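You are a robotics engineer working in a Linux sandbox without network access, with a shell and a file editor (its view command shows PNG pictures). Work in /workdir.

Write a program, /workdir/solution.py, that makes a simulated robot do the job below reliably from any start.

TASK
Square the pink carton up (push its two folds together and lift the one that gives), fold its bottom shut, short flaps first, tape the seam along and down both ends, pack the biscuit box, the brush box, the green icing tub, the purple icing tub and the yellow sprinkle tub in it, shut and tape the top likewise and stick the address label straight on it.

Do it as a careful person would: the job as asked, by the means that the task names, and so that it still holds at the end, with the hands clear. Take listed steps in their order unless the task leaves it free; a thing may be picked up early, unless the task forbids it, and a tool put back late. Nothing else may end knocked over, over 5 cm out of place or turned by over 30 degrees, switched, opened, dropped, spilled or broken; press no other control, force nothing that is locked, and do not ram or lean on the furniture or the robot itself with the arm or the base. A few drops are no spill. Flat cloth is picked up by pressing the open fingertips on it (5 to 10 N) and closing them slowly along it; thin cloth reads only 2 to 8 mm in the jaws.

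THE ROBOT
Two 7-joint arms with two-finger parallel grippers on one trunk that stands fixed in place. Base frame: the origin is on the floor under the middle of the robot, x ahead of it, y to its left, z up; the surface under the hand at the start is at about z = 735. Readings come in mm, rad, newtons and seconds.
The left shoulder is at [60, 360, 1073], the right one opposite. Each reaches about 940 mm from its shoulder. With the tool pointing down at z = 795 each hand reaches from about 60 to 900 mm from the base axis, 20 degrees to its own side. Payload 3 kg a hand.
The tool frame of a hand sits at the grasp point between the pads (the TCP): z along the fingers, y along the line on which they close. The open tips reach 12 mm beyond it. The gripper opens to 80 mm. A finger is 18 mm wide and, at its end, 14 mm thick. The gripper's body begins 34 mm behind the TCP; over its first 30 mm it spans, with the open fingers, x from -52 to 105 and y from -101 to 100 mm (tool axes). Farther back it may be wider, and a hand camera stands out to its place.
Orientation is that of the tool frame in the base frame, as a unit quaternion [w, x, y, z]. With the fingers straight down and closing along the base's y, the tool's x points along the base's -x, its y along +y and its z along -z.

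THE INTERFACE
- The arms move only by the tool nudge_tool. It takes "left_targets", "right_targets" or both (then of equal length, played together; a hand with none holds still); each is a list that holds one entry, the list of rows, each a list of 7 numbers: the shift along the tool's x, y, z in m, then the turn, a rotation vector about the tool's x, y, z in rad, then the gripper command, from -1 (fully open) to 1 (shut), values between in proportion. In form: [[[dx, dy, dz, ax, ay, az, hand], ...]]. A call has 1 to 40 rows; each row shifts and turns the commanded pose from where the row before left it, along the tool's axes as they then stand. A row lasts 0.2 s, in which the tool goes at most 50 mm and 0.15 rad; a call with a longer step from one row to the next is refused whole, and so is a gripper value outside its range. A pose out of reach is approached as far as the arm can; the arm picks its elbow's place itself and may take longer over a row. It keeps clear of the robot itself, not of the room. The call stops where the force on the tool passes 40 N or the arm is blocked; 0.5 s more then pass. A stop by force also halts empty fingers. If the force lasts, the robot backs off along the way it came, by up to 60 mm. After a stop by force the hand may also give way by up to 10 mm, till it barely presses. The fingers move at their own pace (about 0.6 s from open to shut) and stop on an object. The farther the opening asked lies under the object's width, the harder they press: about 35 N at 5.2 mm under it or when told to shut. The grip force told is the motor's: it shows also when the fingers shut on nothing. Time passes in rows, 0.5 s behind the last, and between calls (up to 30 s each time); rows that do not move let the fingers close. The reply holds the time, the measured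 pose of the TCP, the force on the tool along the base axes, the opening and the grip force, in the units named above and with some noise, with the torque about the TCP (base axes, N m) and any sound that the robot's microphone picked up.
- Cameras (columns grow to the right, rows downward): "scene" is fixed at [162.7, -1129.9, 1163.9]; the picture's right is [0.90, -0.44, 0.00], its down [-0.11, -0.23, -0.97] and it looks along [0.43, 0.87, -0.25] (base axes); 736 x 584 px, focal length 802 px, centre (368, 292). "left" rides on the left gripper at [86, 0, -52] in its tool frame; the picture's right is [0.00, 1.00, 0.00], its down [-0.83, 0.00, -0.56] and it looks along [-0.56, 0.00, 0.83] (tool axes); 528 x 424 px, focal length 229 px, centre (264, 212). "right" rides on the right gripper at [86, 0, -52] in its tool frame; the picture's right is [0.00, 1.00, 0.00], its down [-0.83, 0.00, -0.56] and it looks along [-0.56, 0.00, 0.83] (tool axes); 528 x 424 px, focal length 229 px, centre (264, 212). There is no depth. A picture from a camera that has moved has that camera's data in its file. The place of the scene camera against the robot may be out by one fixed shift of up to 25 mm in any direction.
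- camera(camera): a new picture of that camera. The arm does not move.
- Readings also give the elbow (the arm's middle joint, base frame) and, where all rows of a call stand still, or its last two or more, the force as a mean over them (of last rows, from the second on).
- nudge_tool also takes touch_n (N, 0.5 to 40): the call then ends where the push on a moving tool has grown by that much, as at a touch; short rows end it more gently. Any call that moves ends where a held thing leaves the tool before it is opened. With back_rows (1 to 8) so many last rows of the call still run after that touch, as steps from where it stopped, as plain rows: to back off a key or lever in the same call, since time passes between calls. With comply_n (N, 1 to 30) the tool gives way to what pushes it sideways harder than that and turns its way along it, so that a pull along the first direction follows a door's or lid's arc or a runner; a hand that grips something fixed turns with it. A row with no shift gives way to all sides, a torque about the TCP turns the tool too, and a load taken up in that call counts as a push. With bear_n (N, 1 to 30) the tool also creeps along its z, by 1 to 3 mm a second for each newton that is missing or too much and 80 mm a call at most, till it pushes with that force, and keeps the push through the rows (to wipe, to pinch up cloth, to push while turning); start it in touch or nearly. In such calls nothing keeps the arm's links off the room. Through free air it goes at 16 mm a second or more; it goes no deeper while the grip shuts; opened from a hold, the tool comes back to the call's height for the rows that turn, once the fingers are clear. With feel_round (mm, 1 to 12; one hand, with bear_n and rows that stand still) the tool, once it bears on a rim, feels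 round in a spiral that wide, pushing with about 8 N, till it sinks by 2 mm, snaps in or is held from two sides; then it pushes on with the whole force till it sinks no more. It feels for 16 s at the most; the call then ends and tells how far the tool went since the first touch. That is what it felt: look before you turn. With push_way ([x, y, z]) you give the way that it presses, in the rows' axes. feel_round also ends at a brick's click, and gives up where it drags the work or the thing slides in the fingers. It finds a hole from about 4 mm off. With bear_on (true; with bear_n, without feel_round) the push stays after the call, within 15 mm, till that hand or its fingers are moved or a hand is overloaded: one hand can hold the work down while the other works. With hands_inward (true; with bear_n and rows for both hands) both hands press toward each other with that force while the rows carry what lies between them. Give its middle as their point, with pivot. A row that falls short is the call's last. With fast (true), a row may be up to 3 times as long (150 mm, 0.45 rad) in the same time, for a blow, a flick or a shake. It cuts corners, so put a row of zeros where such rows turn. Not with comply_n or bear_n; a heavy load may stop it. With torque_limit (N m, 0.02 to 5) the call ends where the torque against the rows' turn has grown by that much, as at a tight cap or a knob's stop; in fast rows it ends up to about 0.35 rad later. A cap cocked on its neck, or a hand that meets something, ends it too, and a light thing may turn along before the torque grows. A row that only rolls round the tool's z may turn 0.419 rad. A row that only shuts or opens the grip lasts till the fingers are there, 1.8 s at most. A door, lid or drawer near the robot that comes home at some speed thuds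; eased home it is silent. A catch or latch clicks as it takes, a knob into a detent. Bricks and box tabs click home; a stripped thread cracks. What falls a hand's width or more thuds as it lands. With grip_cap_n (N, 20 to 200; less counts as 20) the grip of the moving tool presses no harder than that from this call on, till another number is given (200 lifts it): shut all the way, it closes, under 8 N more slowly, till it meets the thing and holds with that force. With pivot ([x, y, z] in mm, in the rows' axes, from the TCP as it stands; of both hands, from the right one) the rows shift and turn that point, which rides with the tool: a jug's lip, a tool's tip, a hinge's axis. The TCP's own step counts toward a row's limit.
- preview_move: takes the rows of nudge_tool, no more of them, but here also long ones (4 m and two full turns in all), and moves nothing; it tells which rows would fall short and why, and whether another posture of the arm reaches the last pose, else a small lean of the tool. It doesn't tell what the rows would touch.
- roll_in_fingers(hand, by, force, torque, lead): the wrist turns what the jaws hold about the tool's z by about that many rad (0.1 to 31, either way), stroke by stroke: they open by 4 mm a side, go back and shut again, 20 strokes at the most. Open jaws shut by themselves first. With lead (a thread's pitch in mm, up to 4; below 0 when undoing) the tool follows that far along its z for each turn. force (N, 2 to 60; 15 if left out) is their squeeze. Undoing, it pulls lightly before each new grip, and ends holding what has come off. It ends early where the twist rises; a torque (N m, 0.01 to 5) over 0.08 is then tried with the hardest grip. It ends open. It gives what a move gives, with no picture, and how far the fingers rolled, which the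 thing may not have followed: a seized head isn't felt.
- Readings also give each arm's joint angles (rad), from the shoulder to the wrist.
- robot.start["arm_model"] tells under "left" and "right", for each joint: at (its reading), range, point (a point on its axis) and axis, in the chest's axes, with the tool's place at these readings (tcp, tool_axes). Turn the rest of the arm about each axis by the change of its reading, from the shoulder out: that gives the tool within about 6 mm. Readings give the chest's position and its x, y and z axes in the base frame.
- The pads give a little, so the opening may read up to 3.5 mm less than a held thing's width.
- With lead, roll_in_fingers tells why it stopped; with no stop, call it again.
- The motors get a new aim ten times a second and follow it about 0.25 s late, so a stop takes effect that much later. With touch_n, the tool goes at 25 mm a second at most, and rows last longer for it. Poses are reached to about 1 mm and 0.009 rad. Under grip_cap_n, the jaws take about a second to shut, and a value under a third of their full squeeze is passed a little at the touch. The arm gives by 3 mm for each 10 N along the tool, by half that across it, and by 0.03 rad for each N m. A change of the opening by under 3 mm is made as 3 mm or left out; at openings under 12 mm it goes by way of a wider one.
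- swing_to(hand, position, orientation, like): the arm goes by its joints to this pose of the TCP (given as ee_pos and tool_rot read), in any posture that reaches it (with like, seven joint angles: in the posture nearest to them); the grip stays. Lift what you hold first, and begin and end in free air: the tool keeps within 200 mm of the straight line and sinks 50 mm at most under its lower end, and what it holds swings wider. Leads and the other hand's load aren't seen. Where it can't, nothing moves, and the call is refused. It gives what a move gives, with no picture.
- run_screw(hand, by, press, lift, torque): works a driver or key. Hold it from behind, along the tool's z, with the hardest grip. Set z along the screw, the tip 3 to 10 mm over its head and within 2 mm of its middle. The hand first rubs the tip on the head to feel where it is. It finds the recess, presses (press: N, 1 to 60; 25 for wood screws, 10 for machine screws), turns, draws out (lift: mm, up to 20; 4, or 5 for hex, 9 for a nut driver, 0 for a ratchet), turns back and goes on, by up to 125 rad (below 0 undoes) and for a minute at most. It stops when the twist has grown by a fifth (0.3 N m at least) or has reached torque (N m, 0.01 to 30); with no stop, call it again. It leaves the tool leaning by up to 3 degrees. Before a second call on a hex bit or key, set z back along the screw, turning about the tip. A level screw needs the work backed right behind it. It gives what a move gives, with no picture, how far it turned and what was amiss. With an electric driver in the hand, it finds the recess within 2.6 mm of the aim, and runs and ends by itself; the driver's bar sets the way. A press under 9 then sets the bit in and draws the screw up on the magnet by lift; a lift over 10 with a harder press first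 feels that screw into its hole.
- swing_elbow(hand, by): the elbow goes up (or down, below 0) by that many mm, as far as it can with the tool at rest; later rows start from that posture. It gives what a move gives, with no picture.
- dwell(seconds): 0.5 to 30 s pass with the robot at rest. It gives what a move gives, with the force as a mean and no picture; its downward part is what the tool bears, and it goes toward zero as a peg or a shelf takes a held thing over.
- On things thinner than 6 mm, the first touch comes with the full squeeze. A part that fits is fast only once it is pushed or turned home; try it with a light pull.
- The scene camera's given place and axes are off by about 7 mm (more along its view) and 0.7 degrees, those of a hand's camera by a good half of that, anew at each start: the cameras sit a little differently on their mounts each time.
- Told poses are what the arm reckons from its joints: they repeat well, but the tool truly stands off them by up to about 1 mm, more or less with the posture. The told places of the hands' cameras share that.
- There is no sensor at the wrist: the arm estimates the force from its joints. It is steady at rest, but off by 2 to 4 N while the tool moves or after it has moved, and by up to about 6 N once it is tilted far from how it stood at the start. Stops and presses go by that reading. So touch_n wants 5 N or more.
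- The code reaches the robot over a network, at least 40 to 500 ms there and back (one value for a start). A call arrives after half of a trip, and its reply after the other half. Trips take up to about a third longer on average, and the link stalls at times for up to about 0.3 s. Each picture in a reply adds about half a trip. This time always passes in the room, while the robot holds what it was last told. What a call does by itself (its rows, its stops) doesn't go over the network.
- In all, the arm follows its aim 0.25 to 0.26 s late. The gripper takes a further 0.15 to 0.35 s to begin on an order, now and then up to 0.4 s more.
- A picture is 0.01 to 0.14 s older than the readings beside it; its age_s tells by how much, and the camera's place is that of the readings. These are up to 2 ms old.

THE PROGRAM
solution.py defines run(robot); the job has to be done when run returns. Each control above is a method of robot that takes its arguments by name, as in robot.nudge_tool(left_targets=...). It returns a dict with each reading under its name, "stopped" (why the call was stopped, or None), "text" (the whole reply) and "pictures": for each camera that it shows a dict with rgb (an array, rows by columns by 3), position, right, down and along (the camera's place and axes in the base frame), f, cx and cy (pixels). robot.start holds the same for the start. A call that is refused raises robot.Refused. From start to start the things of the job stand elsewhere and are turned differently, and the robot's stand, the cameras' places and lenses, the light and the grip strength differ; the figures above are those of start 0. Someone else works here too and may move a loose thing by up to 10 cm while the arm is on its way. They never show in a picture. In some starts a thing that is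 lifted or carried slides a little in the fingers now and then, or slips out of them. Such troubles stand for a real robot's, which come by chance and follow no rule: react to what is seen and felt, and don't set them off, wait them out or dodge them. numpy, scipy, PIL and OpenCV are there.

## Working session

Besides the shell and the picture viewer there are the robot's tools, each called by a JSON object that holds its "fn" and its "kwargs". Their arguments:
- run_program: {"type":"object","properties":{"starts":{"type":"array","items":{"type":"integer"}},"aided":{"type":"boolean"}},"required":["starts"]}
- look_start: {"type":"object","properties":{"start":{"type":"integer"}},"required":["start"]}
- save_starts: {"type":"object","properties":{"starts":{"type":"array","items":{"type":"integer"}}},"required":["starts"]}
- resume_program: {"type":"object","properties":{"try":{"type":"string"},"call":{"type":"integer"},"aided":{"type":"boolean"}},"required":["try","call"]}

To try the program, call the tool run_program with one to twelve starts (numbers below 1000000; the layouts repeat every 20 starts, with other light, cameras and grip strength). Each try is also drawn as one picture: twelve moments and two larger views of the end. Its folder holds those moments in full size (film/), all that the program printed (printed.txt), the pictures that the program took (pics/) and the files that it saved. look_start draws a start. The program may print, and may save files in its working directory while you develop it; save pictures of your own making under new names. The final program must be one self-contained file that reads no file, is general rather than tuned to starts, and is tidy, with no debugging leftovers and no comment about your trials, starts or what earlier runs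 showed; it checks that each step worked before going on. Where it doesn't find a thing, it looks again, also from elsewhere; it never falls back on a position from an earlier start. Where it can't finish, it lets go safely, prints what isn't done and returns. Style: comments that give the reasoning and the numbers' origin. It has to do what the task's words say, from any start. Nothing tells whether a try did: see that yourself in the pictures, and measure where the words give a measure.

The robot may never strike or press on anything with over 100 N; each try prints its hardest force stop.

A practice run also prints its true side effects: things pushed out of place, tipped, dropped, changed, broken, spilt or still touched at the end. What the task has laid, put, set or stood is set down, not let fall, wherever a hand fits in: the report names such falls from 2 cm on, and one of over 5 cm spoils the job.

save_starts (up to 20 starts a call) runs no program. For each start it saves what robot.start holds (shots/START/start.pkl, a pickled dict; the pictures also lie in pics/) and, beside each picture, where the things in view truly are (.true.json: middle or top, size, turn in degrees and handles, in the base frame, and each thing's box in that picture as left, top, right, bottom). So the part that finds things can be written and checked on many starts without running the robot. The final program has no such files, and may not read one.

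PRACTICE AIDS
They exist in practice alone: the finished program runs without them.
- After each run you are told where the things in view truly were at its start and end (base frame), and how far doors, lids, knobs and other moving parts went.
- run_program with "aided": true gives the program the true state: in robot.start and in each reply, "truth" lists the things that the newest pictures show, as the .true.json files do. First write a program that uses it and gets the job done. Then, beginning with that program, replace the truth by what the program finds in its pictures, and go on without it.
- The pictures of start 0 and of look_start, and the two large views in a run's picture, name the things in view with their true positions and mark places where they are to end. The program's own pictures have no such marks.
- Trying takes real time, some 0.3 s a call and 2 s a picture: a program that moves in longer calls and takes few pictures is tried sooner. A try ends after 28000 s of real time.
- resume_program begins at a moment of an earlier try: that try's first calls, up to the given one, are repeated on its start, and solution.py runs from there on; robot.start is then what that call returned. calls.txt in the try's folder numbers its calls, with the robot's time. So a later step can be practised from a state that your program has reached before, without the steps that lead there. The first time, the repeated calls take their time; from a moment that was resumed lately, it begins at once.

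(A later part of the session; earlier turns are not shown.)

{"fn": "run_program", "kwargs": {"starts": [118,119,120,121,122,123,124,125,126,127,128,129], "aided": true}}

```text
start 118: the program ran to its end; ended at 586 s after 290 calls; force stops 6, the hardest at 40 N; side effects: none; picture: runs/077_start118/film.png
truly, at the start (base frame, mm): pink carton middle [507.0, -26.0, 737.0], turned -92.0 degrees; biscuit box middle [736.0, 146.0, 752.0], turned 76.0 degrees; pink carton inside top [462.0, -25.0, 813.0], turned -92.0 degrees; brush box middle [713.0, -104.0, 745.0], turned -96.0 degrees; green icing tub middle [726.0, -247.0, 753.0], turned -1.0 degrees; purple icing tub middle [403.0, 214.0, 753.0], turned -36.0 degrees; yellow sprinkle tub middle [437.0, 345.0, 753.0], turned -63.0 degrees; address label middle [551.0, 240.0, 810.0], turned -113.0 degrees; label feeder middle [575.0, 230.0, 772.0], turned -113.0 degrees; pink carton back top flap middle [590.0, -180.0, 746.0], turned to 0.0 degrees (shut 90.0, open 0.0); pink carton right top flap middle [585.0, -210.0, 739.0], turned to -0.0 degrees (shut 90.0, open 0.0); pink carton back wall middle [501.0, -176.0, 746.0], turned to 178.0 degrees (shut 90.0, open 0.0); pink carton front top flap middle [596.0, -30.0, 737.0], turned to 0.0 degrees (shut 90.0, open 0.0); pink carton right wall middle [500.0, -207.0, 739.0], turned to 2.0 degrees (shut 90.0, open 0.0); pink carton left top flap middle [593.0, 0.0, 743.0], turned to 0.0 degrees (shut 90.0, open 0.0); pink carton left wall middle [508.0, 4.0, 743.0], turned to 2.0 degrees (shut 90.0, open 0.0)
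truly, at the end (base frame, mm): pink carton middle [365.0, -69.0, 861.0], turned -87.0 degrees; biscuit box middle [736.0, 146.0, 752.0], turned 76.0 degrees; pink carton inside top [441.0, -64.0, 906.0], turned -87.0 degrees; brush box middle [713.0, -104.0, 745.0], turned -96.0 degrees; green icing tub middle [726.0, -247.0, 753.0], turned -1.0 degrees; purple icing tub middle [403.0, 214.0, 753.0], turned -36.0 degrees; yellow sprinkle tub middle [437.0, 345.0, 753.0], turned -63.0 degrees; pink carton right bottom flap middle [446.0, -135.0, 906.0], turned to 93.2 degrees (shut 90.0, open 0.0); pink carton right wall middle [447.0, -173.0, 861.0], turned to 88.5 degrees (shut 90.0, open 0.0); pink carton back bottom flap middle [480.0, -66.0, 912.0], turned to 90.4 degrees (shut 90.0, open 0.0); pink carton front bottom flap middle [403.0, -67.0, 912.0], turned to 90.3 degrees (shut 90.0, open 0.0); pink carton back wall middle [518.0, -64.0, 861.0], turned to 91.5 degrees (shut 90.0, open 0.0); pink carton left bottom flap middle [437.0, 2.0, 907.0], turned to 91.4 degrees (shut 90.0, open 0.0); pink carton left wall middle [436.0, 40.0, 861.0], turned to 88.5 degrees (shut 90.0, open 0.0); pink carton right top flap middle [447.0, -173.0, 777.0], turned to -0.0 degrees (shut 90.0, open 0.0); label feeder middle [575.0, 230.0, 772.0], turned -113.0 degrees
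truly, parts that move: pink carton back top flap turns from 90 (shut) to 0 (open) degrees: 0 at the start, 0 to 1.7 on the way, 1.6 at the end; pink carton right top flap turns from 90 (shut) to 0 (open) degrees: -0 at the start, -0 to -0 on the way, -0 at the end; pink carton back wall turns from 90 (shut) to 0 (open) degrees: 178 at the start, 45 to 178 on the way, 91.5 at the end; pink carton front top flap turns from 90 (shut) to 0 (open) degrees: 0 at the start, -0.1 to 1.5 on the way, -0.1 at the end; pink carton right wall turns from 90 (shut) to 0 (open) degrees: 2 at the start, 2 to 135 on the way, 88.5 at the end; pink carton left top flap turns from 90 (shut) to 0 (open) degrees: 0 at the start, 0 to 0 on the way, -0 at the end; pink carton left wall turns from 90 (shut) to 0 (open) degrees: 2 at the start, 2 to 135 on the way, 88.5 at the end; pink carton back bottom flap turns from 90 (shut) to 0 (open) degrees: 0 at the start, -100.6 to 90.4 on the way, 90.4 at the end
While turning the carton over: stopped in row 8 (right hand): the force on the tool passed its limit at 40 N (the readings are from after the stop); the commanded pose is now the measured one. [#215 t=420]
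While turning the carton over: stopped in row 8 (right hand): the force on the tool passed its limit at 40 N (the readings are from after the stop); the commanded pose is now the measured one. [#228 t=450]
While turning the carton over: stopped in row 8 (left hand): the force on the tool passed its limit at 40 N (the readings are from after the stop); the commanded pose is now the measured one. [#241 t=481]
While turning the carton over: stopped in row 8 (left hand): the force on the tool passed its limit at 40 N (the readings are from after the stop); the commanded pose is now the measured one. [#254 t=511]
While turning the carton over: stopped in row 8 (left hand): the force on the tool passed its limit at 40 N (the readings are from after the stop); the commanded pose is now the measured one. [#267 t=541]
While turning the carton over: stopped in row 8 (left hand): the force on the tool passed its limit at 40 N (the readings are from after the stop); the commanded pose is now the measured one. [#280 t=571]
Not done: turning the carton over, opening its top out, packing the green icing tub, packing the purple icing tub, packing the yellow sprinkle tub, packing the biscuit box, packing the brush box, folding the top shut, taping the top, sticking the label on. [#282 t=577]

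start 119: the program ran to its end; ended at 610 s after 299 calls; force stops 6, the hardest at 51 N; side effects: none; picture: runs/077_start119/film.png
truly, at the start (base frame, mm): pink carton middle [490.0, 55.0, 737.0], turned -81.0 degrees; biscuit box middle [749.0, 93.0, 752.0], turned 101.0 degrees; pink carton inside top [446.0, 48.0, 813.0], turned -81.0 degrees; brush box middle [660.0, 215.0, 745.0], turned 176.0 degrees; green icing tub middle [748.0, -41.0, 753.0], turned 87.0 degrees; purple icing tub middle [399.0, 284.0, 753.0], turned -175.0 degrees; yellow sprinkle tub middle [519.0, 215.0, 753.0], turned -54.0 degrees; address label middle [601.0, 339.0, 810.0], turned -76.0 degrees; pink carton back top flap middle [602.0, -79.0, 746.0], turned to 0.0 degrees (shut 90.0, open 0.0); red tape gun middle [561.0, -264.0, 764.0], turned 16.0 degrees; label feeder middle [626.0, 346.0, 772.0], turned -76.0 degrees; pink carton back wall middle [514.0, -93.0, 746.0], turned to 178.0 degrees (shut 90.0, open 0.0); pink carton right wall middle [519.0, -123.0, 739.0], turned to 2.0 degrees (shut 90.0, open 0.0); carton leaflet middle [952.0, -163.0, 868.0], turned -95.0 degrees; pink carton front top flap middle [578.0, 69.0, 737.0], turned to 0.0 degrees (shut 90.0, open 0.0); pink carton right bottom flap middle [435.0, -136.0, 739.0], turned to -0.0 degrees (shut 90.0, open 0.0)
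truly, at the end (base frame, mm): pink carton middle [370.0, -3.0, 861.0], turned -87.0 degrees; biscuit box middle [749.0, 93.0, 752.0], turned 101.0 degrees; pink carton inside top [446.0, 2.0, 906.0], turned -87.0 degrees; brush box middle [660.0, 215.0, 745.0], turned 176.0 degrees; green icing tub middle [748.0, -41.0, 753.0], turned 87.0 degrees; purple icing tub middle [399.0, 284.0, 753.0], turned -175.0 degrees; address label middle [601.0, 339.0, 810.0], turned -76.0 degrees; pink carton right bottom flap middle [452.0, -70.0, 907.0], turned to 92.1 degrees (shut 90.0, open 0.0); pink carton left bottom flap middle [441.0, 67.0, 907.0], turned to 92.0 degrees (shut 90.0, open 0.0); pink carton right wall middle [452.0, -108.0, 861.0], turned to 87.5 degrees (shut 90.0, open 0.0); pink carton left wall middle [441.0, 105.0, 861.0], turned to 87.5 degrees (shut 90.0, open 0.0); pink carton back bottom flap middle [485.0, -2.0, 912.0], turned to 90.4 degrees (shut 90.0, open 0.0); pink carton front bottom flap middle [408.0, -1.0, 912.0], turned to 90.3 degrees (shut 90.0, open 0.0); red tape gun middle [565.0, -263.0, 764.0], turned 15.0 degrees; label feeder middle [626.0, 346.0, 772.0], turned -76.0 degrees; pink carton back wall middle [523.0, 0.0, 861.0], turned to 92.5 degrees (shut 90.0, open 0.0)
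truly, parts that move: pink carton back top flap turns from 90 (shut) to 0 (open) degrees: 0 at the start, -0.4 to 1.9 on the way, 1.9 at the end; pink carton back wall turns from 90 (shut) to 0 (open) degrees: 178 at the start, 45 to 178 on the way, 92.5 at the end; pink carton right wall turns from 90 (shut) to 0 (open) degrees: 2 at the start, 2 to 135 on the way, 87.5 at the end; pink carton front top flap turns from 90 (shut) to 0 (open) degrees: 0 at the start, 0 to 1.4 on the way, 0 at the end; pink carton right bottom flap turns from 90 (shut) to 0 (open) degrees: -0 at the start, -0 to 153.1 on the way, 92.1 at the end; pink carton back bottom flap turns from 90 (shut) to 0 (open) degrees: 0 at the start, -99.9 to 90.4 on the way, 90.4 at the end; pink carton left wall turns from 90 (shut) to 0 (open) degrees: 2 at the start, 2 to 135 on the way, 87.5 at the end; pink carton left top flap turns from 90 (shut) to 0 (open) degrees: 0 at the start, 0 to 0 on the way, -0 at the end
While turning the carton over: stopped in row 8 (left hand): the force on the tool passed its limit at 40 N (the readings are from after the stop); the commanded pose is now the measured one. [#213 t=423]
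While turning the carton over: stopped in row 8 (left hand): the force on the tool passed its limit at 40 N (the readings are from after the stop); the commanded pose is now the measured one. [#226 t=454]
While turning the carton over: stopped in row 8 (left hand): the force on the tool passed its limit at 47 N (the readings are from after the stop); the commanded pose is now the measured one. [#239 t=484]
While turning the carton over: stopped in row 8 (left hand): the force on the tool passed its limit at 40 N (the readings are from after the stop); the commanded pose is now the measured one. [#252 t=515]
While turning the carton over: stopped in row 8 (left hand): the force on the tool passed its limit at 51 N (the readings are from after the stop); the commanded pose is now the measured one. [#265 t=546]
While turning the carton over: stopped in row 8 (right hand): the force on the tool passed its limit at 40 N (the readings are from after the stop); the commanded pose is now the measured one. [#290 t=595]
Not done: turning the carton over, opening its top out, packing the green icing tub, packing the purple icing tub, packing the yellow sprinkle tub, packing the biscuit box, packing the brush box, folding the top shut, taping the top, sticking the label on. [#292 t=600]

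start 120: the program ran to its end; ended at 626 s after 277 calls; force stops 6, the hardest at 40 N; side effects: none; picture: runs/077_start120/film.png
truly, at the start (base frame, mm): pink carton middle [586.0, -56.0, 737.0], turned -108.0 degrees; biscuit box middle [786.0, 44.0, 752.0], turned -62.0 degrees; pink carton inside top [544.0, -42.0, 813.0], turned -108.0 degrees; brush box middle [792.0, -124.0, 745.0], turned -71.0 degrees; green icing tub middle [753.0, -253.0, 753.0], turned -94.0 degrees; purple icing tub middle [564.0, 355.0, 753.0], turned -59.0 degrees; yellow sprinkle tub middle [658.0, 207.0, 753.0], turned 126.0 degrees; address label middle [811.0, 202.0, 810.0], turned -84.0 degrees; pink carton back top flap middle [625.0, -226.0, 746.0], turned to 0.0 degrees (shut 90.0, open 0.0); pink carton back wall middle [540.0, -199.0, 746.0], turned to 178.0 degrees (shut 90.0, open 0.0); pink carton right top flap middle [612.0, -253.0, 739.0], turned to -0.0 degrees (shut 90.0, open 0.0); pink carton right wall middle [531.0, -227.0, 739.0], turned to 2.0 degrees (shut 90.0, open 0.0); red tape gun middle [636.0, -384.0, 764.0], turned 3.0 degrees; pink carton back bottom flap middle [456.0, -171.0, 746.0], turned to 0.0 degrees (shut 90.0, open 0.0); pink carton right bottom flap middle [450.0, -201.0, 739.0], turned to -0.0 degrees (shut 90.0, open 0.0); pink carton left bottom flap middle [515.0, -1.0, 743.0], turned to 0.0 degrees (shut 90.0, open 0.0)
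truly, at the end (base frame, mm): pink carton middle [435.0, -45.0, 861.0], turned -88.0 degrees; biscuit box middle [786.0, 44.0, 752.0], turned -62.0 degrees; pink carton inside top [511.0, -43.0, 906.0], turned -88.0 degrees; brush box middle [792.0, -124.0, 745.0], turned -71.0 degrees; green icing tub middle [753.0, -253.0, 753.0], turned -94.0 degrees; purple icing tub middle [564.0, 355.0, 753.0], turned -59.0 degrees; address label middle [811.0, 202.0, 810.0], turned -84.0 degrees; pink carton right bottom flap middle [515.0, -114.0, 907.0], turned to 92.4 degrees (shut 90.0, open 0.0); pink carton right wall middle [515.0, -152.0, 861.0], turned to 87.6 degrees (shut 90.0, open 0.0); pink carton front bottom flap middle [473.0, -44.0, 912.0], turned to 90.2 degrees (shut 90.0, open 0.0); pink carton back bottom flap middle [550.0, -48.0, 912.0], turned to 90.4 degrees (shut 90.0, open 0.0); pink carton left bottom flap middle [508.0, 23.0, 908.0], turned to 90.9 degrees (shut 90.0, open 0.0); pink carton left wall middle [509.0, 61.0, 861.0], turned to 87.6 degrees (shut 90.0, open 0.0); pink carton back wall middle [588.0, -47.0, 861.0], turned to 92.4 degrees (shut 90.0, open 0.0); pink carton right top flap middle [514.0, -152.0, 777.0], turned to -0.0 degrees (shut 90.0, open 0.0); red tape gun middle [633.0, -383.0, 764.0], turned 4.0 degrees
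truly, parts that move: pink carton back top flap turns from 90 (shut) to 0 (open) degrees: 0 at the start, 0 to 1.1 on the way, 1.1 at the end; pink carton back wall turns from 90 (shut) to 0 (open) degrees: 178 at the start, 45 to 178 on the way, 92.4 at the end; pink carton right top flap turns from 90 (shut) to 0 (open) degrees: -0 at the start, -0 to -0 on the way, -0 at the end; pink carton right wall turns from 90 (shut) to 0 (open) degrees: 2 at the start, 2 to 135 on the way, 87.6 at the end; pink carton back bottom flap turns from 90 (shut) to 0 (open) degrees: 0 at the start, -100.5 to 90.4 on the way, 90.4 at the end; pink carton right bottom flap turns from 90 (shut) to 0 (open) degrees: -0 at the start, -0 to 153.4 on the way, 92.4 at the end; pink carton left bottom flap turns from 90 (shut) to 0 (open) degrees: 0 at the start, 0 to 151 on the way, 90.9 at the end; pink carton front top flap turns from 90 (shut) to 0 (open) degrees: 0 at the start, 0 to 1.3 on the way, 0.4 at the end
While turning the carton over: stopped in row 8 (left hand): the force on the tool passed its limit at 40 N (the readings are from after the stop); the commanded pose is now the measured one. [#202 t=444]
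While turning the carton over: stopped in row 8 (right hand): the force on the tool passed its limit at 40 N (the readings are from after the stop); the commanded pose is now the measured one. [#215 t=478]
While turning the carton over: stopped in row 8 (left hand): the force on the tool passed its limit at 40 N (the readings are from after the stop); the commanded pose is now the measured one. [#228 t=511]
While turning the carton over: stopped in row 8 (right hand): the force on the tool passed its limit at 40 N (the readings are from after the stop); the commanded pose is now the measured one. [#241 t=544]
While turning the carton over: stopped in row 8 (left hand): the force on the tool passed its limit at 40 N (the readings are from after the stop); the commanded pose is now the measured one. [#254 t=577]
While turning the carton over: stopped in row 8 (left hand): the force on the tool passed its limit at 40 N (the readings are from after the stop); the commanded pose is now the measured one. [#267 t=610]
Not done: turning the carton over, opening its top out, packing the green icing tub, packing the purple icing tub, packing the yellow sprinkle tub, packing the biscuit box, packing the brush box, folding the top shut, taping the top, sticking the label on. [#269 t=616]

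start 121: the program ran to its end; ended at 559 s after 290 calls; force stops 6, the hardest at 52 N; side effects: none; picture: runs/077_start121/film.png
truly, at the start (base frame, mm): pink carton middle [438.0, 55.0, 737.0], turned -83.0 degrees; biscuit box middle [682.0, 77.0, 752.0], turned 6.0 degrees; pink carton inside top [394.0, 49.0, 813.0], turned -83.0 degrees; brush box middle [627.0, 212.0, 745.0], turned 7.0 degrees; green icing tub middle [692.0, -3.0, 753.0], turned 65.0 degrees; purple icing tub middle [405.0, 297.0, 753.0], turned -7.0 degrees; yellow sprinkle tub middle [390.0, 446.0, 753.0], turned 109.0 degrees; address label middle [575.0, 345.0, 810.0], turned -108.0 degrees; label feeder middle [600.0, 337.0, 772.0], turned -108.0 degrees; pink carton back top flap middle [545.0, -82.0, 746.0], turned to 0.0 degrees (shut 90.0, open 0.0); pink carton front top flap middle [526.0, 66.0, 737.0], turned to 0.0 degrees (shut 90.0, open 0.0); pink carton left top flap middle [518.0, 96.0, 743.0], turned to 0.0 degrees (shut 90.0, open 0.0); pink carton back wall middle [457.0, -94.0, 746.0], turned to 178.0 degrees (shut 90.0, open 0.0); pink carton right wall middle [461.0, -124.0, 739.0], turned to 2.0 degrees (shut 90.0, open 0.0); pink carton left wall middle [434.0, 85.0, 743.0], turned to 2.0 degrees (shut 90.0, open 0.0); carton leaflet middle [866.0, -205.0, 868.0], turned -89.0 degrees
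truly, at the end (base frame, mm): pink carton middle [377.0, -46.0, 861.0], turned -87.0 degrees; biscuit box middle [682.0, 77.0, 752.0], turned 6.0 degrees; pink carton inside top [454.0, -42.0, 906.0], turned -87.0 degrees; brush box middle [627.0, 212.0, 745.0], turned 7.0 degrees; green icing tub middle [692.0, -3.0, 753.0], turned 65.0 degrees; purple icing tub middle [405.0, 297.0, 753.0], turned -7.0 degrees; yellow sprinkle tub middle [390.0, 446.0, 753.0], turned 109.0 degrees; pink carton right bottom flap middle [459.0, -112.0, 907.0], turned to 91.5 degrees (shut 90.0, open 0.0); pink carton right wall middle [460.0, -151.0, 861.0], turned to 88.3 degrees (shut 90.0, open 0.0); pink carton back bottom flap middle [493.0, -44.0, 912.0], turned to 90.4 degrees (shut 90.0, open 0.0); pink carton front bottom flap middle [415.0, -44.0, 912.0], turned to 90.2 degrees (shut 90.0, open 0.0); pink carton left bottom flap middle [449.0, 25.0, 908.0], turned to 90.8 degrees (shut 90.0, open 0.0); pink carton left wall middle [448.0, 63.0, 861.0], turned to 88.3 degrees (shut 90.0, open 0.0); pink carton back wall middle [531.0, -42.0, 861.0], turned to 91.7 degrees (shut 90.0, open 0.0); red tape gun middle [525.0, -274.0, 764.0], turned 15.0 degrees; label feeder middle [600.0, 337.0, 772.0], turned -108.0 degrees
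truly, parts that move: pink carton back top flap turns from 90 (shut) to 0 (open) degrees: 0 at the start, -0.3 to 1.1 on the way, 1.1 at the end; pink carton front top flap turns from 90 (shut) to 0 (open) degrees: 0 at the start, 0 to 1.4 on the way, 0.1 at the end; pink carton left top flap turns from 90 (shut) to 0 (open) degrees: 0 at the start, 0 to 0 on the way, -0 at the end; pink carton back wall turns from 90 (shut) to 0 (open) degrees: 178 at the start, 45 to 178 on the way, 91.7 at the end; pink carton right wall turns from 90 (shut) to 0 (open) degrees: 2 at the start, 2 to 135 on the way, 88.3 at the end; pink carton left wall turns from 90 (shut) to 0 (open) degrees: 2 at the start, 2 to 135 on the way, 88.3 at the end; pink carton right bottom flap turns from 90 (shut) to 0 (open) degrees: -0 at the start, -0 to 152.1 on the way, 91.5 at the end; pink carton left bottom flap turns from 90 (shut) to 0 (open) degrees: 0 at the start, 0 to 151 on the way, 90.8 at the end
While turning the carton over: stopped in row 8 (right hand): the force on the tool passed its limit at 40 N (the readings are from after the stop); the commanded pose is now the measured one. [#214 t=399]
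While turning the carton over: stopped in row 8 (left hand): the force on the tool passed its limit at 52 N (the readings are from after the stop); the commanded pose is now the measured one. [#227 t=428]
While turning the carton over: stopped in row 8 (left hand): the force on the tool passed its limit at 44 N (the readings are from after the stop); the commanded pose is now the measured one. [#240 t=457]
While turning the carton over: stopped in row 8 (left hand): the force on the tool passed its limit at 40 N (the readings are from after the stop); the commanded pose is now the measured one. [#253 t=486]
While turning the carton over: stopped in row 8 (left hand): the force on the tool passed its limit at 40 N (the readings are from after the stop); the commanded pose is now the measured one. [#266 t=516]
While turning the carton over: stopped in row 8 (right hand): the force on the tool passed its limit at 40 N (the readings are from after the stop); the commanded pose is now the measured one. [#279 t=545]
Not done: turning the carton over, opening its top out, packing the green icing tub, packing the purple icing tub, packing the yellow sprinkle tub, packing the biscuit box, packing the brush box, folding the top shut, taping the top, sticking the label on. [#281 t=550]

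start 122: the program ran to its end; ended at 737 s after 320 calls; force stops 6, the hardest at 40 N; side effects: none; picture: runs/077_start122/film.png
truly, at the start (base frame, mm): pink carton middle [515.0, 115.0, 737.0], turned -90.0 degrees; biscuit box middle [782.0, 221.0, 752.0], turned -108.0 degrees; pink carton inside top [470.0, 115.0, 813.0], turned -90.0 degrees; brush box middle [704.0, -9.0, 745.0], turned -72.0 degrees; green icing tub middle [723.0, -145.0, 753.0], turned 170.0 degrees; purple icing tub middle [518.0, 286.0, 753.0], turned -159.0 degrees; yellow sprinkle tub middle [407.0, 414.0, 753.0], turned -58.0 degrees; address label middle [630.0, 345.0, 810.0], turned -90.0 degrees; pink carton back wall middle [515.0, -35.0, 746.0], turned to 178.0 degrees (shut 90.0, open 0.0); pink carton right wall middle [515.0, -65.0, 739.0], turned to 2.0 degrees (shut 90.0, open 0.0); pink carton back top flap middle [604.0, -35.0, 746.0], turned to 0.0 degrees (shut 90.0, open 0.0); pink carton back bottom flap middle [426.0, -35.0, 746.0], turned to 0.0 degrees (shut 90.0, open 0.0); pink carton right top flap middle [600.0, -65.0, 739.0], turned to -0.0 degrees (shut 90.0, open 0.0); pink carton right bottom flap middle [430.0, -65.0, 739.0], turned to -0.0 degrees (shut 90.0, open 0.0); red tape gun middle [554.0, -286.0, 764.0], turned 10.0 degrees; pink carton front top flap middle [604.0, 115.0, 737.0], turned to 0.0 degrees (shut 90.0, open 0.0)
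truly, at the end (base frame, mm): pink carton middle [385.0, -7.0, 861.0], turned -86.0 degrees; biscuit box middle [782.0, 221.0, 752.0], turned -108.0 degrees; pink carton inside top [462.0, -1.0, 906.0], turned -86.0 degrees; brush box middle [704.0, -9.0, 745.0], turned -72.0 degrees; green icing tub middle [723.0, -145.0, 753.0], turned 170.0 degrees; yellow sprinkle tub middle [407.0, 414.0, 753.0], turned -58.0 degrees; pink carton right bottom flap middle [468.0, -73.0, 907.0], turned to 92.3 degrees (shut 90.0, open 0.0); pink carton left bottom flap middle [456.0, 64.0, 907.0], turned to 91.6 degrees (shut 90.0, open 0.0); pink carton right wall middle [470.0, -111.0, 861.0], turned to 87.9 degrees (shut 90.0, open 0.0); pink carton left wall middle [455.0, 103.0, 861.0], turned to 87.9 degrees (shut 90.0, open 0.0); pink carton back bottom flap middle [501.0, -4.0, 912.0], turned to 90.4 degrees (shut 90.0, open 0.0); pink carton front bottom flap middle [424.0, -4.0, 912.0], turned to 90.3 degrees (shut 90.0, open 0.0); red tape gun middle [556.0, -286.0, 764.0], turned 10.0 degrees; pink carton right top flap middle [470.0, -111.0, 777.0], turned to 0.0 degrees (shut 90.0, open 0.0); label feeder middle [656.0, 345.0, 772.0], turned -90.0 degrees; pink carton back wall middle [539.0, -1.0, 861.0], turned to 92.1 degrees (shut 90.0, open 0.0)
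truly, parts that move: pink carton back wall turns from 90 (shut) to 0 (open) degrees: 178 at the start, 45 to 178 on the way, 92.1 at the end; pink carton right wall turns from 90 (shut) to 0 (open) degrees: 2 at the start, 2 to 135 on the way, 87.9 at the end; pink carton back top flap turns from 90 (shut) to 0 (open) degrees: 0 at the start, -0.3 to 1.6 on the way, 1.6 at the end; pink carton back bottom flap turns from 90 (shut) to 0 (open) degrees: 0 at the start, -100.2 to 90.4 on the way, 90.4 at the end; pink carton right top flap turns from 90 (shut) to 0 (open) degrees: -0 at the start, -0 to -0 on the way, 0 at the end; pink carton right bottom flap turns from 90 (shut) to 0 (open) degrees: -0 at the start, -0 to 153.3 on the way, 92.3 at the end; pink carton front top flap turns from 90 (shut) to 0 (open) degrees: 0 at the start, 0 to 1.1 on the way, -0 at the end; pink carton left wall turns from 90 (shut) to 0 (open) degrees: 2 at the start, 2 to 135 on the way, 87.9 at the end
While turning the carton over: stopped in row 8 (right hand): the force on the tool passed its limit at 40 N (the readings are from after the stop); the commanded pose is now the measured one. [#204 t=460]
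While turning the carton over: stopped in row 8 (right hand): the force on the tool passed its limit at 40 N (the readings are from after the stop); the commanded pose is now the measured one. [#225 t=512]
While turning the carton over: stopped in row 8 (left hand): the force on the tool passed its limit at 40 N (the readings are from after the stop); the commanded pose is now the measured one. [#246 t=565]
While turning the carton over: stopped in row 8 (left hand): the force on the tool passed its limit at 40 N (the readings are from after the stop); the commanded pose is now the measured one. [#267 t=617]
While turning the carton over: stopped in row 8 (left hand): the force on the tool passed its limit at 40 N (the readings are from after the stop); the commanded pose is now the measured one. [#288 t=670]
While turning the carton over: stopped in row 8 (right hand): the force on the tool passed its limit at 40 N (the readings are from after the stop); the commanded pose is now the measured one. [#309 t=721]
Not done: turning the carton over, opening its top out, packing the green icing tub, packing the purple icing tub, packing the yellow sprinkle tub, packing the biscuit box, packing the brush box, folding the top shut, taping the top, sticking the label on. [#311 t=727]

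start 123: the program ran to its end; ended at 588 s after 285 calls; force stops 6, the hardest at 40 N; side effects: none; picture: runs/077_start123/film.png
truly, at the start (base frame, mm): pink carton middle [575.0, 47.0, 737.0], turned -108.0 degrees; biscuit box middle [783.0, 119.0, 752.0], turned 71.0 degrees; pink carton inside top [532.0, 60.0, 813.0], turned -108.0 degrees; brush box middle [743.0, -155.0, 745.0], turned -101.0 degrees; green icing tub middle [659.0, -251.0, 753.0], turned -113.0 degrees; purple icing tub middle [682.0, 390.0, 753.0], turned -175.0 degrees; yellow sprinkle tub middle [530.0, 249.0, 753.0], turned 26.0 degrees; address label middle [728.0, 268.0, 810.0], turned -99.0 degrees; pink carton back top flap middle [614.0, -123.0, 746.0], turned to 0.0 degrees (shut 90.0, open 0.0); pink carton right top flap middle [601.0, -150.0, 739.0], turned to -0.0 degrees (shut 90.0, open 0.0); pink carton back wall middle [529.0, -96.0, 746.0], turned to 178.0 degrees (shut 90.0, open 0.0); pink carton right wall middle [520.0, -125.0, 739.0], turned to 2.0 degrees (shut 90.0, open 0.0); pink carton back bottom flap middle [445.0, -69.0, 746.0], turned to 0.0 degrees (shut 90.0, open 0.0); pink carton right bottom flap middle [439.0, -99.0, 739.0], turned to -0.0 degrees (shut 90.0, open 0.0); pink carton front top flap middle [659.0, 20.0, 737.0], turned to 0.0 degrees (shut 90.0, open 0.0); pink carton left top flap middle [665.0, 50.0, 743.0], turned to 0.0 degrees (shut 90.0, open 0.0)
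truly, at the end (base frame, mm): pink carton middle [432.0, -47.0, 861.0], turned -87.0 degrees; biscuit box middle [783.0, 119.0, 752.0], turned 71.0 degrees; pink carton inside top [509.0, -43.0, 906.0], turned -87.0 degrees; brush box middle [743.0, -155.0, 745.0], turned -101.0 degrees; green icing tub middle [659.0, -251.0, 753.0], turned -113.0 degrees; purple icing tub middle [682.0, 390.0, 753.0], turned -175.0 degrees; address label middle [728.0, 268.0, 810.0], turned -99.0 degrees; pink carton right bottom flap middle [513.0, -113.0, 907.0], turned to 92.2 degrees (shut 90.0, open 0.0); pink carton right wall middle [514.0, -151.0, 861.0], turned to 88.7 degrees (shut 90.0, open 0.0); pink carton front bottom flap middle [470.0, -45.0, 912.0], turned to 90.3 degrees (shut 90.0, open 0.0); pink carton back bottom flap middle [548.0, -44.0, 912.0], turned to 90.4 degrees (shut 90.0, open 0.0); pink carton left bottom flap middle [505.0, 24.0, 907.0], turned to 91.1 degrees (shut 90.0, open 0.0); pink carton left wall middle [504.0, 62.0, 861.0], turned to 88.7 degrees (shut 90.0, open 0.0); pink carton back wall middle [586.0, -43.0, 861.0], turned to 91.3 degrees (shut 90.0, open 0.0); pink carton right top flap middle [514.0, -151.0, 777.0], turned to -0.0 degrees (shut 90.0, open 0.0); red tape gun middle [613.0, -381.0, 764.0], turned 4.0 degrees
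truly, parts that move: pink carton back top flap turns from 90 (shut) to 0 (open) degrees: 0 at the start, -0.1 to 1.5 on the way, 1.4 at the end; pink carton right top flap turns from 90 (shut) to 0 (open) degrees: -0 at the start, -0 to -0 on the way, -0 at the end; pink carton back wall turns from 90 (shut) to 0 (open) degrees: 178 at the start, 45 to 178 on the way, 91.3 at the end; pink carton right wall turns from 90 (shut) to 0 (open) degrees: 2 at the start, 2 to 135 on the way, 88.7 at the end; pink carton back bottom flap turns from 90 (shut) to 0 (open) degrees: 0 at the start, -99.4 to 90.4 on the way, 90.4 at the end; pink carton right bottom flap turns from 90 (shut) to 0 (open) degrees: -0 at the start, -0 to 153.2 on the way, 92.2 at the end; pink carton front top flap turns from 90 (shut) to 0 (open) degrees: 0 at the start, -0.1 to 0.9 on the way, -0 at the end; pink carton left top flap turns from 90 (shut) to 0 (open) degrees: 0 at the start, 0 to 0 on the way, -0 at the end
While turning the carton over: stopped in row 8 (left hand): the force on the tool passed its limit at 40 N (the readings are from after the stop); the commanded pose is now the measured one. [#213 t=422]
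While turning the carton over: stopped in row 8 (left hand): the force on the tool passed its limit at 40 N (the readings are from after the stop); the commanded pose is now the measured one. [#226 t=452]
While turning the carton over: stopped in row 8 (left hand): the force on the tool passed its limit at 40 N (the readings are from after the stop); the commanded pose is now the measured one. [#239 t=482]
While turning the carton over: stopped in row 8 (left hand): the force on the tool passed its limit at 40 N (the readings are from after the stop); the commanded pose is now the measured one. [#252 t=512]
While turning the carton over: stopped in row 8 (left hand): the force on the tool passed its limit at 40 N (the readings are from after the stop); the commanded pose is now the measured one. [#265 t=543]
While turning the carton over: stopped in row 8 (left hand): the force on the tool passed its limit at 40 N (the readings are from after the stop); the commanded pose is now the measured one. [#278 t=573]
Not done: turning the carton over, opening its top out, packing the green icing tub, packing the purple icing tub, packing the yellow sprinkle tub, packing the biscuit box, packing the brush box, folding the top shut, taping the top, sticking the label on. [#280 t=578]

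start 124: the program ran to its end; ended at 703 s after 427 calls; force stops 0; side effects: none; picture: runs/077_start124/film.png
truly, at the start (base frame, mm): pink carton middle [505.0, 48.0, 737.0], turned -88.0 degrees; biscuit box middle [765.0, 119.0, 752.0], turned -30.0 degrees; pink carton inside top [460.0, 46.0, 813.0], turned -88.0 degrees; brush box middle [735.0, -85.0, 745.0], turned -105.0 degrees; green icing tub middle [747.0, -213.0, 753.0], turned -69.0 degrees; purple icing tub middle [538.0, 415.0, 753.0], turned -84.0 degrees; yellow sprinkle tub middle [409.0, 280.0, 753.0], turned -60.0 degrees; address label middle [744.0, 262.0, 810.0], turned -62.0 degrees; pink carton back wall middle [511.0, -102.0, 746.0], turned to 178.0 degrees (shut 90.0, open 0.0); pink carton back bottom flap middle [423.0, -106.0, 746.0], turned to 0.0 degrees (shut 90.0, open 0.0); pink carton right wall middle [513.0, -132.0, 739.0], turned to 2.0 degrees (shut 90.0, open 0.0); pink carton right bottom flap middle [428.0, -136.0, 739.0], turned to -0.0 degrees (shut 90.0, open 0.0); pink carton back top flap middle [600.0, -98.0, 746.0], turned to 0.0 degrees (shut 90.0, open 0.0); pink carton front bottom flap middle [416.0, 44.0, 737.0], turned to 0.0 degrees (shut 90.0, open 0.0); pink carton left wall middle [504.0, 78.0, 743.0], turned to 2.0 degrees (shut 90.0, open 0.0); pink carton left bottom flap middle [419.0, 74.0, 743.0], turned to 0.0 degrees (shut 90.0, open 0.0)
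truly, at the end (base frame, mm): pink carton middle [421.0, -42.0, 861.0], turned -92.0 degrees; biscuit box middle [765.0, 119.0, 752.0], turned -30.0 degrees; pink carton inside top [498.0, -44.0, 906.0], turned -92.0 degrees; brush box middle [735.0, -85.0, 745.0], turned -105.0 degrees; green icing tub middle [747.0, -213.0, 753.0], turned -69.0 degrees; purple icing tub middle [538.0, 415.0, 753.0], turned -84.0 degrees; yellow sprinkle tub middle [409.0, 280.0, 753.0], turned -60.0 degrees; address label middle [744.0, 262.0, 810.0], turned -62.0 degrees; pink carton right bottom flap middle [497.0, -116.0, 907.0], turned to 91.4 degrees (shut 90.0, open 0.0); pink carton right wall middle [494.0, -154.0, 861.0], turned to 87.4 degrees (shut 90.0, open 0.0); pink carton back bottom flap middle [546.0, -53.0, 937.0], turned to 49.4 degrees (shut 90.0, open 0.0); pink carton front bottom flap middle [450.0, -43.0, 937.0], turned to 49.2 degrees (shut 90.0, open 0.0); pink carton left bottom flap middle [499.0, 21.0, 907.0], turned to 91.2 degrees (shut 90.0, open 0.0); pink carton left wall middle [502.0, 59.0, 861.0], turned to 87.4 degrees (shut 90.0, open 0.0); pink carton back wall middle [575.0, -54.0, 861.0], turned to 92.6 degrees (shut 90.0, open 0.0); pink carton right top flap middle [494.0, -154.0, 777.0], turned to -0.0 degrees (shut 90.0, open 0.0)
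truly, parts that move: pink carton back wall turns from 90 (shut) to 0 (open) degrees: 178 at the start, 45 to 178 on the way, 92.6 at the end; pink carton back bottom flap turns from 90 (shut) to 0 (open) degrees: 0 at the start, -99.8 to 90.3 on the way, 49.4 at the end; pink carton right wall turns from 90 (shut) to 0 (open) degrees: 2 at the start, 2 to 135 on the way, 87.4 at the end; pink carton right bottom flap turns from 90 (shut) to 0 (open) degrees: -0 at the start, -0 to 152.3 on the way, 91.4 at the end; pink carton back top flap turns from 90 (shut) to 0 (open) degrees: 0 at the start, 0 to 0.6 on the way, 0.4 at the end; pink carton front bottom flap turns from 90 (shut) to 0 (open) degrees: 0 at the start, -101.3 to 90.4 on the way, 49.2 at the end; pink carton left wall turns from 90 (shut) to 0 (open) degrees: 2 at the start, 2 to 135 on the way, 87.4 at the end; pink carton left bottom flap turns from 90 (shut) to 0 (open) degrees: 0 at the start, 0 to 152.1 on the way, 91.2 at the end
While taping the bottom: a flap has slipped past the fingers. [#126 t=241]
While taping the bottom: a flap has slipped past the fingers. [#179 t=331]
While taping the bottom: a flap has slipped past the fingers. [#229 t=418]
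While taping the bottom: a flap has slipped past the fingers. [#278 t=505]
While taping the bottom: a flap has slipped past the fingers. [#328 t=593]
While taping the bottom: a flap has slipped past the fingers. [#381 t=682]
Not done: taping the bottom, turning the carton over, opening its top out, packing the green icing tub, packing the purple icing tub, packing the yellow sprinkle tub, packing the biscuit box, packing the brush box, folding the top shut, taping the top, sticking the label on. [#381 t=682]

start 125: the program ran to its end; ended at 673 s after 287 calls; force stops 6, the hardest at 40 N; side effects: none; picture: runs/077_start125/film.png
truly, at the start (base frame, mm): pink carton middle [582.0, 13.0, 737.0], turned -93.0 degrees; biscuit box middle [791.0, 118.0, 752.0], turned 52.0 degrees; pink carton inside top [538.0, 15.0, 813.0], turned -93.0 degrees; brush box middle [781.0, -79.0, 745.0], turned -85.0 degrees; green icing tub middle [745.0, -205.0, 753.0], turned -90.0 degrees; purple icing tub middle [542.0, 406.0, 753.0], turned -15.0 degrees; yellow sprinkle tub middle [443.0, 236.0, 753.0], turned -104.0 degrees; address label middle [642.0, 274.0, 810.0], turned -82.0 degrees; pink carton back wall middle [575.0, -137.0, 746.0], turned to 178.0 degrees (shut 90.0, open 0.0); pink carton back bottom flap middle [486.0, -132.0, 746.0], turned to 0.0 degrees (shut 90.0, open 0.0); pink carton right wall middle [574.0, -167.0, 739.0], turned to 2.0 degrees (shut 90.0, open 0.0); pink carton right bottom flap middle [489.0, -163.0, 739.0], turned to -0.0 degrees (shut 90.0, open 0.0); pink carton back top flap middle [664.0, -141.0, 746.0], turned to 0.0 degrees (shut 90.0, open 0.0); label feeder middle [668.0, 278.0, 772.0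], turned -82.0 degrees; red tape gun middle [594.0, -317.0, 764.0], turned 4.0 degrees; pink carton front bottom flap middle [493.0, 17.0, 737.0], turned to 0.0 degrees (shut 90.0, open 0.0)
truly, at the end (base frame, mm): pink carton middle [435.0, -44.0, 861.0], turned -89.0 degrees; biscuit box middle [791.0, 118.0, 752.0], turned 52.0 degrees; pink carton inside top [512.0, -42.0, 906.0], turned -89.0 degrees; brush box middle [781.0, -79.0, 745.0], turned -85.0 degrees; green icing tub middle [745.0, -205.0, 753.0], turned -90.0 degrees; purple icing tub middle [542.0, 406.0, 753.0], turned -15.0 degrees; yellow sprinkle tub middle [443.0, 236.0, 753.0], turned -104.0 degrees; address label middle [642.0, 274.0, 810.0], turned -82.0 degrees; pink carton right bottom flap middle [514.0, -113.0, 908.0], turned to 90.7 degrees (shut 90.0, open 0.0); pink carton right wall middle [514.0, -151.0, 861.0], turned to 88.3 degrees (shut 90.0, open 0.0); pink carton front bottom flap middle [473.0, -43.0, 912.0], turned to 90.2 degrees (shut 90.0, open 0.0); pink carton back bottom flap middle [551.0, -46.0, 912.0], turned to 90.3 degrees (shut 90.0, open 0.0); pink carton left bottom flap middle [509.0, 24.0, 908.0], turned to 91.1 degrees (shut 90.0, open 0.0); pink carton left wall middle [510.0, 62.0, 861.0], turned to 88.3 degrees (shut 90.0, open 0.0); pink carton back wall middle [589.0, -45.0, 861.0], turned to 91.7 degrees (shut 90.0, open 0.0); pink carton right top flap middle [514.0, -151.0, 777.0], turned to -0.0 degrees (shut 90.0, open 0.0)
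truly, parts that move: pink carton back wall turns from 90 (shut) to 0 (open) degrees: 178 at the start, 45 to 178 on the way, 91.7 at the end; pink carton back bottom flap turns from 90 (shut) to 0 (open) degrees: 0 at the start, -100.7 to 90.4 on the way, 90.3 at the end; pink carton right wall turns from 90 (shut) to 0 (open) degrees: 2 at the start, 2 to 135 on the way, 88.3 at the end; pink carton right bottom flap turns from 90 (shut) to 0 (open) degrees: -0 at the start, -0 to 150.6 on the way, 90.7 at the end; pink carton back top flap turns from 90 (shut) to 0 (open) degrees: 0 at the start, -0.1 to 0.9 on the way, 0.9 at the end; pink carton front bottom flap turns from 90 (shut) to 0 (open) degrees: 0 at the start, -101.5 to 90.4 on the way, 90.2 at the end; pink carton left wall turns from 90 (shut) to 0 (open) degrees: 2 at the start, 2 to 135 on the way, 88.3 at the end; pink carton left bottom flap turns from 90 (shut) to 0 (open) degrees: 0 at the start, 0 to 151.3 on the way, 91.1 at the end
While turning the carton over: stopped in row 8 (left hand): the force on the tool passed its limit at 40 N (the readings are from after the stop); the commanded pose is now the measured one. [#213 t=486]
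While turning the carton over: stopped in row 8 (left hand): the force on the tool passed its limit at 40 N (the readings are from after the stop); the commanded pose is now the measured one. [#226 t=520]
While turning the carton over: stopped in row 8 (left hand): the force on the tool passed its limit at 40 N (the readings are from after the stop); the commanded pose is now the measured one. [#239 t=555]
While turning the carton over: stopped in row 8 (left hand): the force on the tool passed its limit at 40 N (the readings are from after the stop); the commanded pose is now the measured one. [#252 t=589]
While turning the carton over: stopped in row 8 (right hand): the force on the tool passed its limit at 40 N (the readings are from after the stop); the commanded pose is now the measured one. [#265 t=623]
While turning the carton over: stopped in row 8 (left hand): the force on the tool passed its limit at 40 N (the readings are from after the stop); the commanded pose is now the measured one. [#278 t=657]
Not done: turning the carton over, opening its top out, packing the green icing tub, packing the purple icing tub, packing the yellow sprinkle tub, packing the biscuit box, packing the brush box, folding the top shut, taping the top, sticking the label on. [#280 t=663]

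start 126: the program ran to its end; ended at 669 s after 301 calls; force stops 6, the hardest at 52 N; side effects: none; picture: runs/077_start126/film.png
truly, at the start (base frame, mm): pink carton middle [400.0, 35.0, 737.0], turned -95.0 degrees; biscuit box middle [680.0, 30.0, 752.0], turned -112.0 degrees; pink carton inside top [356.0, 39.0, 813.0], turned -95.0 degrees; brush box middle [573.0, -107.0, 745.0], turned 69.0 degrees; green icing tub middle [527.0, -233.0, 753.0], turned -3.0 degrees; purple icing tub middle [413.0, 226.0, 753.0], turned -148.0 degrees; yellow sprinkle tub middle [327.0, 216.0, 753.0], turned -175.0 degrees; address label middle [560.0, 237.0, 810.0], turned -67.0 degrees; label feeder middle [584.0, 248.0, 772.0], turned -67.0 degrees; carton leaflet middle [808.0, -269.0, 868.0], turned -80.0 degrees; pink carton left top flap middle [487.0, 57.0, 743.0], turned to 0.0 degrees (shut 90.0, open 0.0); red tape gun middle [474.0, -389.0, 764.0], turned 11.0 degrees; pink carton left wall middle [403.0, 65.0, 743.0], turned to 2.0 degrees (shut 90.0, open 0.0); pink carton right top flap middle [468.0, -152.0, 739.0], turned to -0.0 degrees (shut 90.0, open 0.0); pink carton back top flap middle [475.0, -122.0, 746.0], turned to 0.0 degrees (shut 90.0, open 0.0); pink carton front top flap middle [488.0, 27.0, 737.0], turned to 0.0 degrees (shut 90.0, open 0.0)
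truly, at the end (base frame, mm): pink carton middle [362.0, -87.0, 861.0], turned -87.0 degrees; biscuit box middle [680.0, 30.0, 752.0], turned -112.0 degrees; pink carton inside top [438.0, -83.0, 906.0], turned -87.0 degrees; brush box middle [573.0, -107.0, 745.0], turned 69.0 degrees; green icing tub middle [527.0, -233.0, 753.0], turned -3.0 degrees; yellow sprinkle tub middle [327.0, 216.0, 753.0], turned -175.0 degrees; address label middle [560.0, 237.0, 810.0], turned -67.0 degrees; pink carton right bottom flap middle [444.0, -153.0, 906.0], turned to 92.7 degrees (shut 90.0, open 0.0); pink carton right wall middle [445.0, -192.0, 861.0], turned to 88.3 degrees (shut 90.0, open 0.0); pink carton back bottom flap middle [477.0, -85.0, 912.0], turned to 90.4 degrees (shut 90.0, open 0.0); pink carton front bottom flap middle [400.0, -85.0, 912.0], turned to 90.3 degrees (shut 90.0, open 0.0); pink carton back wall middle [515.0, -82.0, 861.0], turned to 91.7 degrees (shut 90.0, open 0.0); pink carton left bottom flap middle [433.0, -16.0, 907.0], turned to 91.7 degrees (shut 90.0, open 0.0); pink carton right top flap middle [445.0, -192.0, 777.0], turned to 0.0 degrees (shut 90.0, open 0.0); label feeder middle [584.0, 248.0, 772.0], turned -67.0 degrees; red tape gun middle [476.0, -391.0, 764.0], turned 12.0 degrees
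truly, parts that move: pink carton left top flap turns from 90 (shut) to 0 (open) degrees: 0 at the start, 0 to 0 on the way, -0 at the end; pink carton left wall turns from 90 (shut) to 0 (open) degrees: 2 at the start, 2 to 135 on the way, 88.3 at the end; pink carton right top flap turns from 90 (shut) to 0 (open) degrees: -0 at the start, -0 to -0 on the way, 0 at the end; pink carton back top flap turns from 90 (shut) to 0 (open) degrees: 0 at the start, 0 to 0.6 on the way, 0.6 at the end; pink carton front top flap turns from 90 (shut) to 0 (open) degrees: 0 at the start, -0.1 to 0.8 on the way, 0.4 at the end; pink carton right wall turns from 90 (shut) to 0 (open) degrees: 2 at the start, 2 to 135 on the way, 88.3 at the end; pink carton back wall turns from 90 (shut) to 0 (open) degrees: 178 at the start, 45 to 178 on the way, 91.7 at the end; pink carton left bottom flap turns from 90 (shut) to 0 (open) degrees: 0 at the start, 0 to 152 on the way, 91.7 at the end
While turning the carton over: stopped in row 8 (left hand): the force on the tool passed its limit at 41 N (the readings are from after the stop); the commanded pose is now the measured one. [#201 t=438]
While turning the carton over: stopped in row 8 (right hand): the force on the tool passed its limit at 40 N (the readings are from after the stop); the commanded pose is now the measured one. [#222 t=489]
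While turning the carton over: stopped in row 8 (left hand): the force on the tool passed its limit at 40 N (the readings are from after the stop); the commanded pose is now the measured one. [#239 t=527]
While turning the carton over: stopped in row 8 (left hand): the force on the tool passed its limit at 40 N (the readings are from after the stop); the commanded pose is now the measured one. [#256 t=564]
While turning the carton over: stopped in row 8 (left hand): the force on the tool passed its limit at 40 N (the readings are from after the stop); the commanded pose is now the measured one. [#273 t=602]
While turning the carton over: stopped in row 8 (left hand): the force on the tool passed its limit at 52 N (the readings are from after the stop); the commanded pose is now the measured one. [#294 t=654]
Not done: turning the carton over, opening its top out, packing the green icing tub, packing the purple icing tub, packing the yellow sprinkle tub, packing the biscuit box, packing the brush box, folding the top shut, taping the top, sticking the label on. [#296 t=659]

start 127: the program ran to its end; ended at 532 s after 276 calls; force stops 6, the hardest at 40 N; side effects: none; picture: runs/077_start127/film.png
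truly, at the start (base frame, mm): pink carton middle [511.0, -37.0, 737.0], turned -99.0 degrees; biscuit box middle [737.0, 86.0, 752.0], turned -171.0 degrees; pink carton inside top [467.0, -30.0, 813.0], turned -99.0 degrees; brush box middle [689.0, -72.0, 745.0], turned -107.0 degrees; green icing tub middle [684.0, -263.0, 753.0], turned -84.0 degrees; purple icing tub middle [487.0, 362.0, 753.0], turned 73.0 degrees; yellow sprinkle tub middle [449.0, 212.0, 753.0], turned 30.0 degrees; address label middle [636.0, 270.0, 810.0], turned -117.0 degrees; label feeder middle [659.0, 258.0, 772.0], turned -117.0 degrees; pink carton back top flap middle [575.0, -199.0, 746.0], turned to 0.0 degrees (shut 90.0, open 0.0); pink carton back wall middle [487.0, -185.0, 746.0], turned to 178.0 degrees (shut 90.0, open 0.0); pink carton right top flap middle [566.0, -228.0, 739.0], turned to -0.0 degrees (shut 90.0, open 0.0); pink carton right wall middle [482.0, -215.0, 739.0], turned to 2.0 degrees (shut 90.0, open 0.0); pink carton back bottom flap middle [399.0, -171.0, 746.0], turned to 0.0 degrees (shut 90.0, open 0.0); pink carton front top flap middle [599.0, -51.0, 737.0], turned to 0.0 degrees (shut 90.0, open 0.0); pink carton right bottom flap middle [399.0, -201.0, 739.0], turned to -0.0 degrees (shut 90.0, open 0.0)
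truly, at the end (base frame, mm): pink carton middle [405.0, -57.0, 861.0], turned -86.0 degrees; biscuit box middle [737.0, 86.0, 752.0], turned -171.0 degrees; pink carton inside top [481.0, -52.0, 906.0], turned -86.0 degrees; brush box middle [689.0, -72.0, 745.0], turned -107.0 degrees; green icing tub middle [684.0, -263.0, 753.0], turned -84.0 degrees; purple icing tub middle [487.0, 362.0, 753.0], turned 73.0 degrees; yellow sprinkle tub middle [449.0, 212.0, 753.0], turned 30.0 degrees; address label middle [636.0, 270.0, 810.0], turned -117.0 degrees; pink carton right bottom flap middle [488.0, -123.0, 907.0], turned to 92.2 degrees (shut 90.0, open 0.0); pink carton right wall middle [489.0, -161.0, 861.0], turned to 87.7 degrees (shut 90.0, open 0.0); pink carton front bottom flap middle [443.0, -54.0, 912.0], turned to 90.2 degrees (shut 90.0, open 0.0); pink carton back bottom flap middle [520.0, -55.0, 912.0], turned to 90.4 degrees (shut 90.0, open 0.0); pink carton left bottom flap middle [475.0, 14.0, 908.0], turned to 90.6 degrees (shut 90.0, open 0.0); pink carton left wall middle [474.0, 52.0, 861.0], turned to 87.7 degrees (shut 90.0, open 0.0); pink carton back wall middle [558.0, -52.0, 861.0], turned to 92.3 degrees (shut 90.0, open 0.0); pink carton right top flap middle [489.0, -161.0, 777.0], turned to -0.0 degrees (shut 90.0, open 0.0)
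truly, parts that move: pink carton back top flap turns from 90 (shut) to 0 (open) degrees: 0 at the start, -0.1 to 1.1 on the way, 1.1 at the end; pink carton back wall turns from 90 (shut) to 0 (open) degrees: 178 at the start, 45 to 178 on the way, 92.3 at the end; pink carton right top flap turns from 90 (shut) to 0 (open) degrees: -0 at the start, -0 to -0 on the way, -0 at the end; pink carton right wall turns from 90 (shut) to 0 (open) degrees: 2 at the start, 2 to 135 on the way, 87.7 at the end; pink carton back bottom flap turns from 90 (shut) to 0 (open) degrees: 0 at the start, -100.5 to 90.4 on the way, 90.4 at the end; pink carton front top flap turns from 90 (shut) to 0 (open) degrees: 0 at the start, 0 to 1.3 on the way, 0.1 at the end; pink carton right bottom flap turns from 90 (shut) to 0 (open) degrees: -0 at the start, -0 to 153.4 on the way, 92.2 at the end; pink carton left top flap turns from 90 (shut) to 0 (open) degrees: 0 at the start, 0 to 0 on the way, -0 at the end
While taping the bottom: the tape gun has slipped out of the hand. [#186 t=351]
While turning the carton over: stopped in row 8 (left hand): the force on the tool passed its limit at 40 N (the readings are from after the stop); the commanded pose is now the measured one. [#202 t=373]
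While turning the carton over: stopped in row 8 (left hand): the force on the tool passed its limit at 40 N (the readings are from after the stop); the commanded pose is now the measured one. [#215 t=402]
While turning the carton over: stopped in row 8 (left hand): the force on the tool passed its limit at 40 N (the readings are from after the stop); the commanded pose is now the measured one. [#228 t=431]
While turning the carton over: stopped in row 8 (left hand): the force on the tool passed its limit at 40 N (the readings are from after the stop); the commanded pose is now the measured one. [#241 t=460]
While turning the carton over: stopped in row 8 (left hand): the force on the tool passed its limit at 40 N (the readings are from after the stop); the commanded pose is now the measured one. [#254 t=488]
While turning the carton over: stopped in row 8 (left hand): the force on the tool passed its limit at 40 N (the readings are from after the stop); the commanded pose is now the measured one. [#267 t=518]
Not done: turning the carton over, opening its top out, packing the green icing tub, packing the purple icing tub, packing the yellow sprinkle tub, packing the biscuit box, packing the brush box, folding the top shut, taping the top, sticking the label on. [#269 t=523]

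start 128: the program ran to its end; ended at 560 s after 280 calls; force stops 6, the hardest at 40 N; side effects: none; picture: runs/077_start128/film.png
truly, at the start (base frame, mm): pink carton middle [482.0, 46.0, 737.0], turned -64.0 degrees; biscuit box middle [813.0, 81.0, 752.0], turned 113.0 degrees; pink carton inside top [441.0, 27.0, 813.0], turned -64.0 degrees; brush box middle [711.0, 24.0, 745.0], turned -96.0 degrees; green icing tub middle [657.0, -261.0, 753.0], turned -125.0 degrees; purple icing tub middle [635.0, 214.0, 753.0], turned 71.0 degrees; yellow sprinkle tub middle [439.0, 226.0, 753.0], turned 100.0 degrees; address label middle [727.0, 233.0, 810.0], turned -98.0 degrees; label feeder middle [752.0, 229.0, 772.0], turned -98.0 degrees; pink carton back bottom flap middle [466.0, -127.0, 746.0], turned to 0.0 degrees (shut 90.0, open 0.0); pink carton right bottom flap middle [483.0, -153.0, 739.0], turned to -0.0 degrees (shut 90.0, open 0.0); pink carton back wall middle [546.0, -89.0, 746.0], turned to 178.0 degrees (shut 90.0, open 0.0); pink carton left top flap middle [545.0, 110.0, 743.0], turned to 0.0 degrees (shut 90.0, open 0.0); pink carton right wall middle [560.0, -116.0, 739.0], turned to 2.0 degrees (shut 90.0, open 0.0); pink carton front top flap middle [562.0, 85.0, 737.0], turned to 0.0 degrees (shut 90.0, open 0.0); pink carton back top flap middle [627.0, -50.0, 746.0], turned to 0.0 degrees (shut 90.0, open 0.0)
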